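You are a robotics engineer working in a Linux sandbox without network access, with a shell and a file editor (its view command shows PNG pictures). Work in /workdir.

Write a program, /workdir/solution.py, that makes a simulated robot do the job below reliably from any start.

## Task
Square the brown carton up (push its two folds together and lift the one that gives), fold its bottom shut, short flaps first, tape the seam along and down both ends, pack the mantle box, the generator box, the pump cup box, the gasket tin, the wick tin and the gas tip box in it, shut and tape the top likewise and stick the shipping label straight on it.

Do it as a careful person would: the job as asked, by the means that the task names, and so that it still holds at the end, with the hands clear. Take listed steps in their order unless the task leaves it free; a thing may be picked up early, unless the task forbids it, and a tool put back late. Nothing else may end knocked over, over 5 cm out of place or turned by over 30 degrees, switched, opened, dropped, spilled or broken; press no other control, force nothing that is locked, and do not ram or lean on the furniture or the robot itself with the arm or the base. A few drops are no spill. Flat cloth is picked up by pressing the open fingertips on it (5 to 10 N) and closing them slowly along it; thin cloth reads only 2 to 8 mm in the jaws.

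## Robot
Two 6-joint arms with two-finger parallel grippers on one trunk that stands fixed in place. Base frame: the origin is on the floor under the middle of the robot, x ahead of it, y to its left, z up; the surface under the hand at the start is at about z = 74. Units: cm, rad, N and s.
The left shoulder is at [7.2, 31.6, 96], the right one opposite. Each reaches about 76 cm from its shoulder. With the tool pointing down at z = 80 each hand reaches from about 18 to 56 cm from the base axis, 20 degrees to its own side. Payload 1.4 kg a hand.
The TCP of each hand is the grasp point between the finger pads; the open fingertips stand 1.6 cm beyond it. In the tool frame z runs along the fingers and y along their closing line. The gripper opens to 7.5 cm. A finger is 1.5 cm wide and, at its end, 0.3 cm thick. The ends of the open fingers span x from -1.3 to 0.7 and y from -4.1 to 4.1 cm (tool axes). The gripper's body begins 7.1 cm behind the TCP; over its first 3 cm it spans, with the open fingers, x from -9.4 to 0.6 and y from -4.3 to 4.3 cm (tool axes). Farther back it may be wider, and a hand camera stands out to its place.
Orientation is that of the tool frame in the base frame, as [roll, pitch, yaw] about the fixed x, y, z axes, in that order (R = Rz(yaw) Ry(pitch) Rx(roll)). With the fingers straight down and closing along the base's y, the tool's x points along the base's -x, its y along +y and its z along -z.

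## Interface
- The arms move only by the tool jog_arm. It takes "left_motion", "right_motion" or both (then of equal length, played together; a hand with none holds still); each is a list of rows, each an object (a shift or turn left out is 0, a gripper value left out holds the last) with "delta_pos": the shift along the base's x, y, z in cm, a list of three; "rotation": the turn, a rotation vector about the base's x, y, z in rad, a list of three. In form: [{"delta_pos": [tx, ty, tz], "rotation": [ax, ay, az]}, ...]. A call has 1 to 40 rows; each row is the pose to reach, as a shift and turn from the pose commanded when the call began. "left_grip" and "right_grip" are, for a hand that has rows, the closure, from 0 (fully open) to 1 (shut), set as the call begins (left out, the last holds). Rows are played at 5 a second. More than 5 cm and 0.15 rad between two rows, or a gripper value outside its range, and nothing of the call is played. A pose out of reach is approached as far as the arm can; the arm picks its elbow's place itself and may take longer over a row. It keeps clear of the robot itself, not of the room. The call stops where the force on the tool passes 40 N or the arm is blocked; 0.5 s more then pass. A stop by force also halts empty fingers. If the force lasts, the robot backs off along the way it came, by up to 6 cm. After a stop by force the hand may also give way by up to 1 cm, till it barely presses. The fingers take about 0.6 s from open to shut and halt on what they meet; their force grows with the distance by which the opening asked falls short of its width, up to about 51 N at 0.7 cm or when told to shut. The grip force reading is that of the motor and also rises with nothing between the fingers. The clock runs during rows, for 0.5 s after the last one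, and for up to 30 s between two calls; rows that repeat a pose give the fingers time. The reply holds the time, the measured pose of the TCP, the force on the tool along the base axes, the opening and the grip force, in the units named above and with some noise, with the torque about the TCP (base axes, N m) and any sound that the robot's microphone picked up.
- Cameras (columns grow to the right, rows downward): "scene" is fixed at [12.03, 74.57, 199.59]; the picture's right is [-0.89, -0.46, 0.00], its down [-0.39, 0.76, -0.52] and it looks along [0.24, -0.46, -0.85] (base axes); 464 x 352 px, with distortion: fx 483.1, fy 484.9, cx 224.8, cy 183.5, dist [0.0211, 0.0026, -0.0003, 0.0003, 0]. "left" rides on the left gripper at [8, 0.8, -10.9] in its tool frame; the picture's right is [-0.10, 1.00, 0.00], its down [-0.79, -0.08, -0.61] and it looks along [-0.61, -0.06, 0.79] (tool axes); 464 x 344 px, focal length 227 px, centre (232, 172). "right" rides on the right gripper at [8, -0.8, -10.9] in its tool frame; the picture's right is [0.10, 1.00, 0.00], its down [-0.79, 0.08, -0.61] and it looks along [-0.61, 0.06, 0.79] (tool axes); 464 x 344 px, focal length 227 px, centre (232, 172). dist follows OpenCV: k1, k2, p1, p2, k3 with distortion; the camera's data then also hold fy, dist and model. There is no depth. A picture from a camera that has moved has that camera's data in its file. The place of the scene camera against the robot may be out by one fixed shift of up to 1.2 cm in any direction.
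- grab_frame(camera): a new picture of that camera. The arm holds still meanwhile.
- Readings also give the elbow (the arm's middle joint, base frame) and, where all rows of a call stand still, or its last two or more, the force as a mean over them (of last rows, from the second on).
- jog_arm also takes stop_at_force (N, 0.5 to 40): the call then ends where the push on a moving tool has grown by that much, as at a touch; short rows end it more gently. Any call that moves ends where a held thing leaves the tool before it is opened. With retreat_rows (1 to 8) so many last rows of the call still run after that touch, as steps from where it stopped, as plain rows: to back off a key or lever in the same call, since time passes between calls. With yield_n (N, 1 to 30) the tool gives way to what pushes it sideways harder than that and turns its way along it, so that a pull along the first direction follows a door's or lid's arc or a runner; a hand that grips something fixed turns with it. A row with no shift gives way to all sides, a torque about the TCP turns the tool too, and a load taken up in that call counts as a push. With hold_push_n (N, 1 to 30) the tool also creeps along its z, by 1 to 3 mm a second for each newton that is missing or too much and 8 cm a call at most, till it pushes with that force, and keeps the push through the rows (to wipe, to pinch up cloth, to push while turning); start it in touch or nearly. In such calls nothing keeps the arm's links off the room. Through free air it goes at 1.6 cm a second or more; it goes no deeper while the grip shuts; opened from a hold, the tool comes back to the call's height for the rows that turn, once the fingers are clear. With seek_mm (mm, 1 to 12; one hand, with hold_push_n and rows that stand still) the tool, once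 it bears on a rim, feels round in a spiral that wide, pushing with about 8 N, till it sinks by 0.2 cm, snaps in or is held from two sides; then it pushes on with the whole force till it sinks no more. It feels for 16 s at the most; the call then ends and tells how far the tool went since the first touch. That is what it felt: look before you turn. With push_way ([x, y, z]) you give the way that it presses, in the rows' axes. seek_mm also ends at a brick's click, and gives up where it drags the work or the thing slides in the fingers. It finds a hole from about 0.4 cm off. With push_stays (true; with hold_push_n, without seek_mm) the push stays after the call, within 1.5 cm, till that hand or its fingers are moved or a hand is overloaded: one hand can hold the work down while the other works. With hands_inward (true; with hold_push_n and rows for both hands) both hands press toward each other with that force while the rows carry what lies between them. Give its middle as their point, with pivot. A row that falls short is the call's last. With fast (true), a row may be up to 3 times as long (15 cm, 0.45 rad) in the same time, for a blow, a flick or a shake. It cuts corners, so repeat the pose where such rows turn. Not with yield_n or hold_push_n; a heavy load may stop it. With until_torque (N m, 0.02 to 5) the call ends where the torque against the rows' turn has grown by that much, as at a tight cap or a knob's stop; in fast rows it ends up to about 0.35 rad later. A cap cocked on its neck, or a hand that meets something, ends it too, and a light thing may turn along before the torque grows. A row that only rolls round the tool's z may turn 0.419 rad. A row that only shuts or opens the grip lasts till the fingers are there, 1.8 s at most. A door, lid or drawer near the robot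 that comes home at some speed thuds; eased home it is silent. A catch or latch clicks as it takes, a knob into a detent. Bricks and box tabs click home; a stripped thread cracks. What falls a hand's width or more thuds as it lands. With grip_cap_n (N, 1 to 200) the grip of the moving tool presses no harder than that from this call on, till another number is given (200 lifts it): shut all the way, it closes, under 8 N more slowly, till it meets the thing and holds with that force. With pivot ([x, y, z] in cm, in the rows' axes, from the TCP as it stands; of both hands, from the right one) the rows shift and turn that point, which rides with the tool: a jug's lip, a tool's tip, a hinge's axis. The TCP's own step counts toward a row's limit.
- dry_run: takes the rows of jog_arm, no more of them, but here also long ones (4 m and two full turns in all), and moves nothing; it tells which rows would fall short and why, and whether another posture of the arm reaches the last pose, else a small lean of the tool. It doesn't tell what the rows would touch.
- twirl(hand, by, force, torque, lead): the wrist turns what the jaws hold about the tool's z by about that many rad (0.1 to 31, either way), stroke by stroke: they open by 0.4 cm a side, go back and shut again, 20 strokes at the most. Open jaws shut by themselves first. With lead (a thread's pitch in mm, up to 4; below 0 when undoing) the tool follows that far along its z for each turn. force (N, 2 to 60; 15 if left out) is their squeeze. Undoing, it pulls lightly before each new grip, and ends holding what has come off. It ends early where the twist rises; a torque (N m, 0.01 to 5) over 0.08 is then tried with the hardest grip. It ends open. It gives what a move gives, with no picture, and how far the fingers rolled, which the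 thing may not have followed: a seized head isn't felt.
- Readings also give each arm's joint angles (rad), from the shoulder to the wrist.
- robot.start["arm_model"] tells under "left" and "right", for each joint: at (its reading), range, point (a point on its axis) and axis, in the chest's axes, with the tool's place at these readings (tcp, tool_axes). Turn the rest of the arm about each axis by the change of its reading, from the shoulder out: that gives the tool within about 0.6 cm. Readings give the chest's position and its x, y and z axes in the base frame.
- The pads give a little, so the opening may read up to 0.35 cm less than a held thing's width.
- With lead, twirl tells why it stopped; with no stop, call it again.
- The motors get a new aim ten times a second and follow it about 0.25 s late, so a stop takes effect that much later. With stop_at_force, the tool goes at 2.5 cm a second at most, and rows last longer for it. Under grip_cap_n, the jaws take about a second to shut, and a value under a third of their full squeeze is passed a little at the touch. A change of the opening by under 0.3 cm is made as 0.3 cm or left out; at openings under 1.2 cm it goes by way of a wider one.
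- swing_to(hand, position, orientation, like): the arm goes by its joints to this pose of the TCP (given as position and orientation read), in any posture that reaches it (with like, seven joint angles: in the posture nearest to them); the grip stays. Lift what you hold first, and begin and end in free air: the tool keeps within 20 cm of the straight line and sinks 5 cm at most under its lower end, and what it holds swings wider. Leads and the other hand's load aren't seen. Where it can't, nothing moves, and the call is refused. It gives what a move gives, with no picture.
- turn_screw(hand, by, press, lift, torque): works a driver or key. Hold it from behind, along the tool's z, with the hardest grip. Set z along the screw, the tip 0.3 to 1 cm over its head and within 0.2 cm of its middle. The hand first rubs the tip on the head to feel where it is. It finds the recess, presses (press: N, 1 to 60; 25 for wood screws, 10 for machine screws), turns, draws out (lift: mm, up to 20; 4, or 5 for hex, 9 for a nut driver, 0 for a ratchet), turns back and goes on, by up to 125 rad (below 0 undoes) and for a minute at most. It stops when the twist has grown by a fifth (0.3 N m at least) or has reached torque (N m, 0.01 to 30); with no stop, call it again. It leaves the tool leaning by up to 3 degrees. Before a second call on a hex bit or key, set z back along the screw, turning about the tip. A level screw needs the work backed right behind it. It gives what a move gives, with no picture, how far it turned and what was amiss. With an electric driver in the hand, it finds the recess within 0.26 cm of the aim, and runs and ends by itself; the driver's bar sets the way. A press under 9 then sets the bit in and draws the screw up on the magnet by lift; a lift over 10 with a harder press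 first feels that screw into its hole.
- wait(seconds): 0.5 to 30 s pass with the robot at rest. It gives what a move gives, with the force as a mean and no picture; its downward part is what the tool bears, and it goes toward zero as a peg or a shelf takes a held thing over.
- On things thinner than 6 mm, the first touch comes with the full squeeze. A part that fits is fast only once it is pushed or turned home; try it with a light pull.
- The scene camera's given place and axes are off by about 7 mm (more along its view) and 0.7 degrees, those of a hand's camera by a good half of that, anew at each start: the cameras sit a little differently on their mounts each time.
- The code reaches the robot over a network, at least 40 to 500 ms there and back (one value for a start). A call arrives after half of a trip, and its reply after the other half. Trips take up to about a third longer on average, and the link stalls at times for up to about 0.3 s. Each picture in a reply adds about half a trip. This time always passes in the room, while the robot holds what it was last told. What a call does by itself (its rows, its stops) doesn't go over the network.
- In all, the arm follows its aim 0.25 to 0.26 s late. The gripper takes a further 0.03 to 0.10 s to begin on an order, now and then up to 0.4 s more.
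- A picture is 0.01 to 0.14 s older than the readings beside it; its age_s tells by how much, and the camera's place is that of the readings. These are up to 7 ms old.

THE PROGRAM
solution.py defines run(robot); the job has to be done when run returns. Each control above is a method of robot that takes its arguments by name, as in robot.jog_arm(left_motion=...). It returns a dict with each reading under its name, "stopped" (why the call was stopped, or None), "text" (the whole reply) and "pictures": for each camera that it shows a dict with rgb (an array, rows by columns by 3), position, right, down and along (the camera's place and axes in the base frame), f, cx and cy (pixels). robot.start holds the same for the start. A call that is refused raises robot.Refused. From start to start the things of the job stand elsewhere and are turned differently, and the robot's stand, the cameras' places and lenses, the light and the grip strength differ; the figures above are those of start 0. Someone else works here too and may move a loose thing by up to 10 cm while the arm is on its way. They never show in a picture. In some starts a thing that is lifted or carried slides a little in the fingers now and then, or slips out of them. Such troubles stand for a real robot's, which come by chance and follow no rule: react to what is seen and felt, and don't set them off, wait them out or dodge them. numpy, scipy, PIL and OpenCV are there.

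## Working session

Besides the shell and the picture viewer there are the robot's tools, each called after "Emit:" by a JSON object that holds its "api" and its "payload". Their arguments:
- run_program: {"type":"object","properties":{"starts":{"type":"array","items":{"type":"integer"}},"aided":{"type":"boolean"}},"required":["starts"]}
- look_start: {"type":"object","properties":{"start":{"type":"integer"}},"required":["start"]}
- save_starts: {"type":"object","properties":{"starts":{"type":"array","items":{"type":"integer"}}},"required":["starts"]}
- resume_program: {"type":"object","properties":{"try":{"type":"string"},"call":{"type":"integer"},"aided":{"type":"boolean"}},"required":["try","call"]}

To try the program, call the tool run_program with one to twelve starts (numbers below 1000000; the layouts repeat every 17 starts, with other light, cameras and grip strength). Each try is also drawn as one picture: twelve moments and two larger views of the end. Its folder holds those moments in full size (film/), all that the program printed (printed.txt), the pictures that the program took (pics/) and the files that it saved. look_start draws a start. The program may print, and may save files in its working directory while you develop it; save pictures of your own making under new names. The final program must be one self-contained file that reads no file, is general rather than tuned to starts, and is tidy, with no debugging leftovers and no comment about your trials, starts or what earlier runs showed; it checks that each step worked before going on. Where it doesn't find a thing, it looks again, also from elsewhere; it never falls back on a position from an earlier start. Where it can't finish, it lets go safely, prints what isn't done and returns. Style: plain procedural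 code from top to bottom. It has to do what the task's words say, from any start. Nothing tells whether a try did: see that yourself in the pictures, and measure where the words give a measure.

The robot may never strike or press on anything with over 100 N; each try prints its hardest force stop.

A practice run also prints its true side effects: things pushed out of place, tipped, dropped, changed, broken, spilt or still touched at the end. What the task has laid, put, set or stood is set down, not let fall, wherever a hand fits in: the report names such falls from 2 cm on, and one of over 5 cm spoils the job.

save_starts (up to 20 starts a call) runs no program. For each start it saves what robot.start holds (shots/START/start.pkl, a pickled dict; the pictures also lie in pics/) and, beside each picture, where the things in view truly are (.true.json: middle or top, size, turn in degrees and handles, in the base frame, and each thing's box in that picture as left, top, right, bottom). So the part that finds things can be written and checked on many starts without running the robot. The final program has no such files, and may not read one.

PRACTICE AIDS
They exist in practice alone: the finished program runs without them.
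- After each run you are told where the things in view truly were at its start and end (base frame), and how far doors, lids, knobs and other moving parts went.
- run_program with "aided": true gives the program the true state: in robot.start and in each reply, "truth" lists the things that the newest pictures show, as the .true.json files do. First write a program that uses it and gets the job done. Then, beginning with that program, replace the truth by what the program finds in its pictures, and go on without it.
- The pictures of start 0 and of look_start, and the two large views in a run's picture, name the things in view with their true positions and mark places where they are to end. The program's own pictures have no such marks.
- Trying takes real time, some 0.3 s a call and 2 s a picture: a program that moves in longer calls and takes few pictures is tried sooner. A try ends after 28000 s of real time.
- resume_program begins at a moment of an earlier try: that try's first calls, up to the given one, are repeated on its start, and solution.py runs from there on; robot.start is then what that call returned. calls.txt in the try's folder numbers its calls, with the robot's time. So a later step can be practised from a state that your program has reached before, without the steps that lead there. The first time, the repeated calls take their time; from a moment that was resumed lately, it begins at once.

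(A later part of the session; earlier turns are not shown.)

```bash
cd /workdir && ls && wc -l p/*.py job.py lib*.py
```

```text
__pycache__
an1.py
an10.py
an11.py
an12.py
an13.py
an14.py
an15.py
an16.py
an17.py
an18.py
an2.py
an3.py
an4.py
an5.py
an6.py
an7.py
an8.py
an9.py
build.py
c0.py
c1.py
c2.py
c3.py
c4.py
c5.py
col.py
cset.py
d1.py
dev.py
dry2.pkl
e1.png
e1.py
e10.py
e11.py
e12.py
e13.py
e14.py
e15.py
e16.py
e17.py
e2.png
e2.py
e20.py
e3.py
e30.png
e4.py
e45.png
e5.py
e6.py
e60.png
e7.py
e8.py
e9.py
extra.py
fake.py
fake_extra.py
fk.sh
h.png
h0.png
h1.png
j_cal.py
job.py
job_a.py
job_b.py
kin.py
lay.py
lc.sh
lg.py
lg.sh
lib0.py
lib1.py
lib2.py
mk.py
mk.sh
mont.py
mosaic.py
off.py
ov.py
p
par.sh
pics
rows.py
runs
shots
solution.py
start0
sub.py
t.py
t0.png
t1.png
t2.png
t2.py
t3.png
v
warp.py
  203 p/p1_geometry.py
  166 p/p2_motion.py
  163 p/p3_views.py
  178 p/p4_fit.py
   73 p/p5_things.py
  186 p/p6_job.py
  200 p/p7_fold.py
    3 p/pz_run.py
  359 job.py
   90 lib0.py
  137 lib1.py
   21 lib2.py
 1779 total
```

```bash
cd /workdir && cat p/p1*.py p/p2*.py
```

```text
"""Set up a flat carton, tape its bottom, pack the order, tape its top and label it.

Lengths are in cm, forces in N, angles in degrees (joint angles in rad). A pose is a point and a matrix whose
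columns are the tool's axes; a waypoint is a pose, optionally with the force that the hand is to exert there.
"""
import math

import cv2
import numpy as np

X, Y, Z = np.eye(3)
ZERO = np.zeros(3)
SIDE = {'left': 1.0, 'right': -1.0}
TABLE = 74.0
BOARD = 75.2                      # top of the two boards
HALF_LENGTH, HALF_WIDTH, HEIGHT = 11.0, 7.5, 10.1      # inside of the carton
FLAP, CARD = 7.5, 0.35


class Trouble(Exception):
    """A step did not work."""


# ---------------------------------------------------------------- geometry

def vec(*values):
    return np.array(values, float)


def unit(v):
    return v / np.linalg.norm(v)


def level(v):
    return v * (1, 1, 0)


def sin(degrees):
    return math.sin(math.radians(degrees))


def cos(degrees):
    return math.cos(math.radians(degrees))


def cross(a, b):
    return vec(a[1] * b[2] - a[2] * b[1], a[2] * b[0] - a[0] * b[2], a[0] * b[1] - a[1] * b[0])


def rotation(vector):
    return cv2.Rodrigues(np.asarray(vector, float))[0]


def turn(axis, degrees):
    return rotation(unit(axis) * math.radians(degrees))


def between(A, B):
    """Rotation vector that takes the axes A to the axes B."""
    return cv2.Rodrigues(B @ A.T)[0].ravel()


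def tool(z, x):
    """Axes with the given z, and with x as near to the given one as can be."""
    z = unit(z)
    x = unit(x - z * (x @ z))
    return np.array([x, cross(z, x), z]).T


def tilted(toward, degrees):
    """Straight down, leant toward a level direction."""
    return toward * sin(degrees) - Z * cos(degrees)


def direction(degrees):
    return vec(cos(degrees), sin(degrees), 0)


def heading(v):
    return math.degrees(math.atan2(v[1], v[0]))


def wrapped(angle, period=360):
    return (angle + period / 2) % period - period / 2


# ---------------------------------------------------------------- the arms

LOW = vec(-2.58, -1.536, 0.27, -1.536, 0.035, -2.06)
HIGH = vec(3.02, 2.06, 3.054, 1.536, 3.107, 2.06)
UPPER_ARM, FOREARM, FOREARM_ANGLE = 26.4, math.hypot(24.5, 6), math.atan2(6, 24.5)
FLANGE = np.array([-Z, Y, X]).T
STIFFNESS = vec(80, 80, 80, 10, 10, 10)                      # of the motors, N m / rad
FRICTION = vec(4.5, 13, 9, 5, 5, 7) / 1000                   # lag that it causes, rad
FLEX = np.radians([0.06, 0.06, 0.05, 0.25, 0.75, 0.65])      # give behind the encoders, rad / N m
PLAY = np.radians([0, 0.06, 0.02, 0.16, 0.15, 0.06])
LINK_WEIGHTS = vec(14.4, 9.6, 4.6, 3.9, 7.4)
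HAND_CAPSULES = np.array([[4.01, -6.49, -3.39, -8.55, 5.74, -0.46, 0.21], [-4.43, 0.57, -7.07, -2.34, 0.46, -16.74, 0.73],
                          [3.52, 1.25, -8.02, 11.33, 0.02, -11.65, 0.6], [-6, -10.24, -11.95, -0.4, 7.65, -9.77, 0.85],
                          [1.47, -1.59, 7.25, -6.7, -4.31, -4.29, 0.54], [-10.36, -5.82, -10.33, -13.29, 4.26, -13.87, 0.59]])

joint_error = {hand: np.zeros(6) for hand in SIDE}           # true angle less its reading, found by calibrate()
base_error = {hand: ZERO for hand in SIDE}                   # shift of the whole arm, likewise
mount_error = {hand: np.zeros(6) for hand in SIDE}           # shift and turn of the hand's camera, likewise


def shoulder(hand):
    return vec(6, 30 * SIDE[hand], 96) + base_error[hand]


def outward(hand, p):
    return unit(level(p - shoulder(hand)))


def forward(hand, q):
    """TCP, tool axes, and a point on and the axis of each joint."""
    s = SIDE[hand]
    chain = [(shoulder(hand), -s * Z, q[0]), (2 * X, Y, q[1]), (UPPER_ARM * Z, Y, q[2] - math.pi / 2),
             (vec(24.5, 0, 6), Y, q[3]), (7.4 * X, s * Z, q[4] - math.pi / 2), (ZERO, -s * X, q[5])]
    p, R, points, axes = ZERO, np.eye(3), [], []
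    for offset, axis, angle in chain:
        p = p + R @ offset
        points.append(p)
        axes.append(R @ axis)
        R = R @ rotation(axis * angle)
    return p + R @ vec(16.63, 0, -4.4), R @ FLANGE, np.array(points), np.array(axes)


def inverse(hand, p, R):
    """Joint angles for a pose; the elbow's goes on below its limit where the pose is too far."""
    s = SIDE[hand]
    d = p - 16.63 * R[:, 2] - 4.4 * R[:, 0] - shoulder(hand)
    swing = math.atan2(d[1], d[0])
    M = rotation(-swing * Z) @ R @ FLANGE.T
    pitch = math.atan2(-M[2, 0], M[0, 0])
    r, z = math.hypot(d[0], d[1]) - 2 - 7.4 * math.cos(pitch), d[2] + 7.4 * math.sin(pitch)
    c = (r * r + z * z - UPPER_ARM ** 2 - FOREARM ** 2) / (2 * UPPER_ARM * FOREARM)
    bend = math.acos(max(c, -1)) if c < 1 else 3 * (1 - c)
    lift = math.atan2(r, z) - math.atan2(FOREARM * math.sin(bend), UPPER_ARM + FOREARM * math.cos(bend))
    elbow = bend + FOREARM_ANGLE
    return vec(-s * swing, lift, elbow, wrapped(pitch - lift - elbow + math.pi / 2, 2 * math.pi),
               math.pi / 2 + s * math.asin(min(1, max(-1, M[1, 0]))), -s * math.atan2(-M[1, 2], M[1, 1]))


def jacobian(hand, q):
    """Joint torques per unit of force (N) and torque (N m) at the TCP."""
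    p, _, points, axes = forward(hand, q)
    return np.hstack([np.cross(axes, p - points) / 100, axes])


def own_weight(hand, q):
    """Joint torques from the arm's weight."""
    p, R, points, axes = forward(hand, q)
    centres = np.vstack([(points[1:4] + points[2:5]) / 2, points[4], p + R @ vec(-3.5, 0, -10)])
    moments = (centres - points[:, None]) * (np.triu(np.ones((6, 5)), -1) * LINK_WEIGHTS)[..., None]
    return (axes * np.cross(moments.sum(1), -Z)).sum(1) / 100


def give(torques):
    return FLEX * torques + PLAY * np.tanh(torques / 0.05)


def stand_room(hand, q):
    """How far the camera and the wrist stay off the robot's stand, beyond what the controller insists on."""
    p, R, points, _ = forward(hand, q)
    parts = np.vstack([p + R @ vec(8, 0, -10.9), points[3:5]]) - base_error[hand]
    return (np.hypot(np.maximum(parts[:, 0] - 14.7, 0), np.maximum(parts[:, 2] - 85, 0)) - (4.3, 6.3, 5.4)).min()


def margin(hand, p, R, *_):
    """How far a pose stays inside the joints' ranges and off the robot's stand, in rad or tens of cm."""
    q = inverse(hand, p, R)
    read = q - joint_error[hand]
    joints = np.minimum(np.minimum(q, read) - LOW, HIGH - np.maximum(q, read))
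    joints[2] *= 0.25 if joints[2] > 0 else 1
    return min(joints.min(), stand_room(hand, read) / 10)


def lean(hand, p, R, wanted=0.09):
    """The axes R, leant away from the shoulder by as little as it takes to reach p."""
    options = [turn(cross(outward(hand, p), Z), angle) @ R for angle in range(0, 62, 2)]
    for A in options:
        if margin(hand, p, A) > wanted:
            return A
    return max(options, key=lambda A: margin(hand, p, A))


def clearance(poses):
    """Room between the two arms, at commanded poses, beyond what the controller insists on."""
    parts = []
    for hand, (p, R, *_) in poses.items():
        p, joints = p - base_error[hand], forward(hand, inverse(hand, p, R))[2] - base_error[hand]
        mirror = vec(1, SIDE[hand], 1)
        parts.append((np.vstack([p + HAND_CAPSULES[:, :3] * mirror @ R.T, joints[1:4]]),
                      np.vstack([p + HAND_CAPSULES[:, 3:6] * mirror @ R.T, joints[2:5]]),
                      np.r_[HAND_CAPSULES[:, 6], 5.72, 4.06, 2.71]))
    (a, b, r1), (c, d, r2) = parts
    u, v, w = (b - a)[:, None], d - c, a[:, None] - c
    uu, uv, vv, uw, vw = ((m * n).sum(-1) for m, n in ((u, u), (u, v), (v, v), (u, w), (v, w)))
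    s = np.clip((uv * vw - vv * uw) / (uu * vv - uv * uv + 1e-9), 0, 1)
    t = np.clip((uv * s + vw) / vv, 0, 1)
    s = np.clip((uv * t - uw) / uu, 0, 1)
    return (np.linalg.norm(w + s[..., None] * u - t[..., None] * v, axis=-1) - r1[:, None] - r2).min()


# ---------------------------------------------------------------- moving

OPEN = 7.5
MOST_LAG = 7.0                    # farther behind its command than this, an arm soon counts as blocked
TIP = vec(-0.3, 0, 1.55)          # end of the shut fingers, in the tool's axes
link = {}                         # the robot and its newest reply
command, aim = {}, {}             # per hand: the pose last commanded, and the true waypoint that it was to bring about
lag, bias = {}, {}                # per hand: joint angles added to commands against friction and what else is missed
load = {hand: (0, ZERO, ZERO) for hand in SIDE}              # weight held, its centre, and the point that does the pushing
borne = {hand: 0.0 for hand in SIDE}                         # as much of that weight as the hand has taken up


def readings(hand):
    return np.delete(link['reply'][hand + '_joint angles'], 2)


def width(hand):
    return link['reply'][hand + '_gripper_width']


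def torques(hand, q, R, force):
    """What the joints give to exert a force and bear the load."""
    _, centre, tip = load[hand]
    weight = borne[hand] * Z
    return jacobian(hand, q) @ np.r_[force + weight, (cross(R @ centre, weight) + cross(R @ tip, force)) / 100]


def strain(hand):
    """Joint torques as the motors' lag behind their command shows them."""
    behind = inverse(hand, *command[hand]) - readings(hand)
    return STIFFNESS * (behind - np.clip(behind, -0.7 * FRICTION, 0.7 * FRICTION))


def pose(hand):
    """Where the hand truly is."""
    q = readings(hand)
    return forward(hand, q + joint_error[hand] + give(own_weight(hand, q) - strain(hand)))[:2]


def effort(hand):
    """The force that the hand exerts."""
    q = readings(hand)
    R = forward(hand, q)[1]
    idle = torques(hand, q, R, ZERO)
    J = np.array([torques(hand, q, R, axis) - idle for axis in np.eye(3)]).T
    doubt = STIFFNESS * FRICTION
    return np.linalg.lstsq(J / doubt[:, None], (strain(hand) - idle) / doubt, rcond=None)[0]


def restart(hand):
    """Take the hand's present pose as its command, as the robot does after a stop."""
    command[hand] = forward(hand, readings(hand))[:2]
    aim[hand] = pose(hand) + (ZERO,)
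    lag[hand], bias[hand], borne[hand] = np.zeros(6), np.zeros(6), 0.0


def blend(a, b, part):
    """The pose or waypoint that lies a part of the way from a to b."""
    return (a[0] + part * (b[0] - a[0]), rotation(part * between(a[1], b[1])) @ a[1],
            *[f + part * (g - f) for f, g in zip(a[2:], b[2:])])


def divide(start, goals, shift, angle):
    """Steps from start through the goals (each a pose or waypoint per hand), none longer than given."""
    steps = []
    for goal in goals:
        count = math.ceil(max(1e-6, *[max(np.linalg.norm(b[0] - a[0]) / shift, np.linalg.norm(between(a[1], b[1])) / angle,
                                          *[np.linalg.norm(g - f) / 1.8 for f, g in zip(a[2:], b[2:])])
                                      for a, b in ((start[hand], goal[hand]) for hand in goal)]))
        steps += [{hand: blend(start[hand], goal[hand], k / count) for hand in goal} for k in range(1, count + 1)]
        start = goal
    return steps


def command_for(hand, waypoint):
    """The pose to command next so that the soft arm truly comes to the waypoint."""
    p, R, force = waypoint
    q = inverse(hand, p, R)
    lag[hand] = np.clip(lag[hand] + 4 * (q - inverse(hand, *aim[hand][:2])), -FRICTION, FRICTION)
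    borne[hand] += np.clip(load[hand][0] - borne[hand], -0.7, 0.7)
    aim[hand] = waypoint
    given = torques(hand, q, R, force)
    given *= MOST_LAG / max(MOST_LAG, 100 * np.linalg.norm(jacobian(hand, q)[:, :3].T @ (given / STIFFNESS)))
    q = q - joint_error[hand] - give(own_weight(hand, q) - given) + given / STIFFNESS + lag[hand] + bias[hand]
    return forward(hand, np.clip(q, LOW + 0.005, HIGH - 0.005))[:2]


def move(paths, step=2.6, angle=0.08, jaws=None, hold=0, **options):
    """Take one hand or both through as many waypoints each. Tells whether they got through without a stop."""
    goals = [{hand: (*w, ZERO)[:3] for hand, w in zip(paths, ways)} for ways in zip(*paths.values())]
    steps = divide(aim, goals, step, angle)
    if min(margin(hand, *w) for one in steps for hand, w in one.items()) < -0.12:
        raise Trouble('a pose is out of reach')
    poses = [{hand: command_for(hand, w) for hand, w in one.items()} for one in steps + steps[-1:] * hold]
    poses = divide(command, poses, 4.8, 0.145)
    for first in range(0, len(poses), 40):
        call = dict(options, **{hand + '_grip': float(1 - opening / OPEN) for hand, opening in (jaws or {}).items()})
        for hand in paths:
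            p, R = command[hand]
            call[hand + '_motion'] = [{'delta_pos': (one[hand][0] - p).tolist(), 'rotation': between(R, one[hand][1]).tolist()}
                                      for one in poses[first:first + 40]]
        reply = link['reply'] = link['robot'].jog_arm(**call)
        command.update(poses[first:first + 40][-1])
        if reply['stopped']:
            for hand in SIDE:
                restart(hand)
            return False
        if 'row %d:' % len(poses[first:first + 40]) in reply['text']:
            for hand in paths:
                if hand + ' hand out of reach' in reply['text']:
                    restart(hand)
            return False
    return True


def go(hand, *waypoints, jaws=None, **options):
    return move({hand: waypoints}, jaws=None if jaws is None else {hand: jaws}, **options)


def grip(hand, opening, hold=3, **options):
    return go(hand, aim[hand], jaws=opening, hold=hold, **options)


def settle(hand, tolerance=0.12):
    """In free air, correct what the hand has fallen short of its aim."""
    for _ in range(2):
        p, R = pose(hand)
        if np.linalg.norm(p - aim[hand][0]) < tolerance:
            return
        miss = inverse(hand, *aim[hand][:2]) - inverse(hand, p, R)
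        push = np.where(np.abs(miss) > 0.002, np.sign(miss) * FRICTION, lag[hand])
        bias[hand] = bias[hand] + np.where(push * lag[hand] > 0, miss, 0)
        lag[hand] = push
        go(hand, aim[hand], hold=1)


def tipped(p, R, force=ZERO):
    """The waypoint that puts the fingertips, or the middle between them, at p."""
    return p - R @ TIP, R, force


def leaning(hand, p, R, force=ZERO):
    """The same, with the axes leant as far as reaching there takes."""
    return tipped(p, lean(hand, p - R @ TIP, R), force)


def both(*stages, **options):
    """Move both hands; each stage is a function that gives a hand's waypoint."""
    return move({hand: [stage(hand) for stage in stages] for hand in SIDE}, **options)


def by_joints(hand, *poses, count=6):
    """Waypoints from the first of the poses through the others, evenly spaced in the joints."""
    angles = [inverse(hand, *one[:2]) for one in poses]
    return [forward(hand, a + (b - a) * k / count)[:2] for a, b in zip(angles, angles[1:]) for k in range(1, count + 1)]


def parked(hand):
    return vec(32, 28 * SIDE[hand], 103), tool(vec(0.35, -0.2 * SIDE[hand], -1), -X)


def swing(goals, **options):
    """Move hands quickly by their joints; goals holds as many poses for each."""
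    return move({hand: by_joints(hand, aim[hand], *poses) for hand, poses in goals.items()}, step=3.5, angle=0.12, **options)
```

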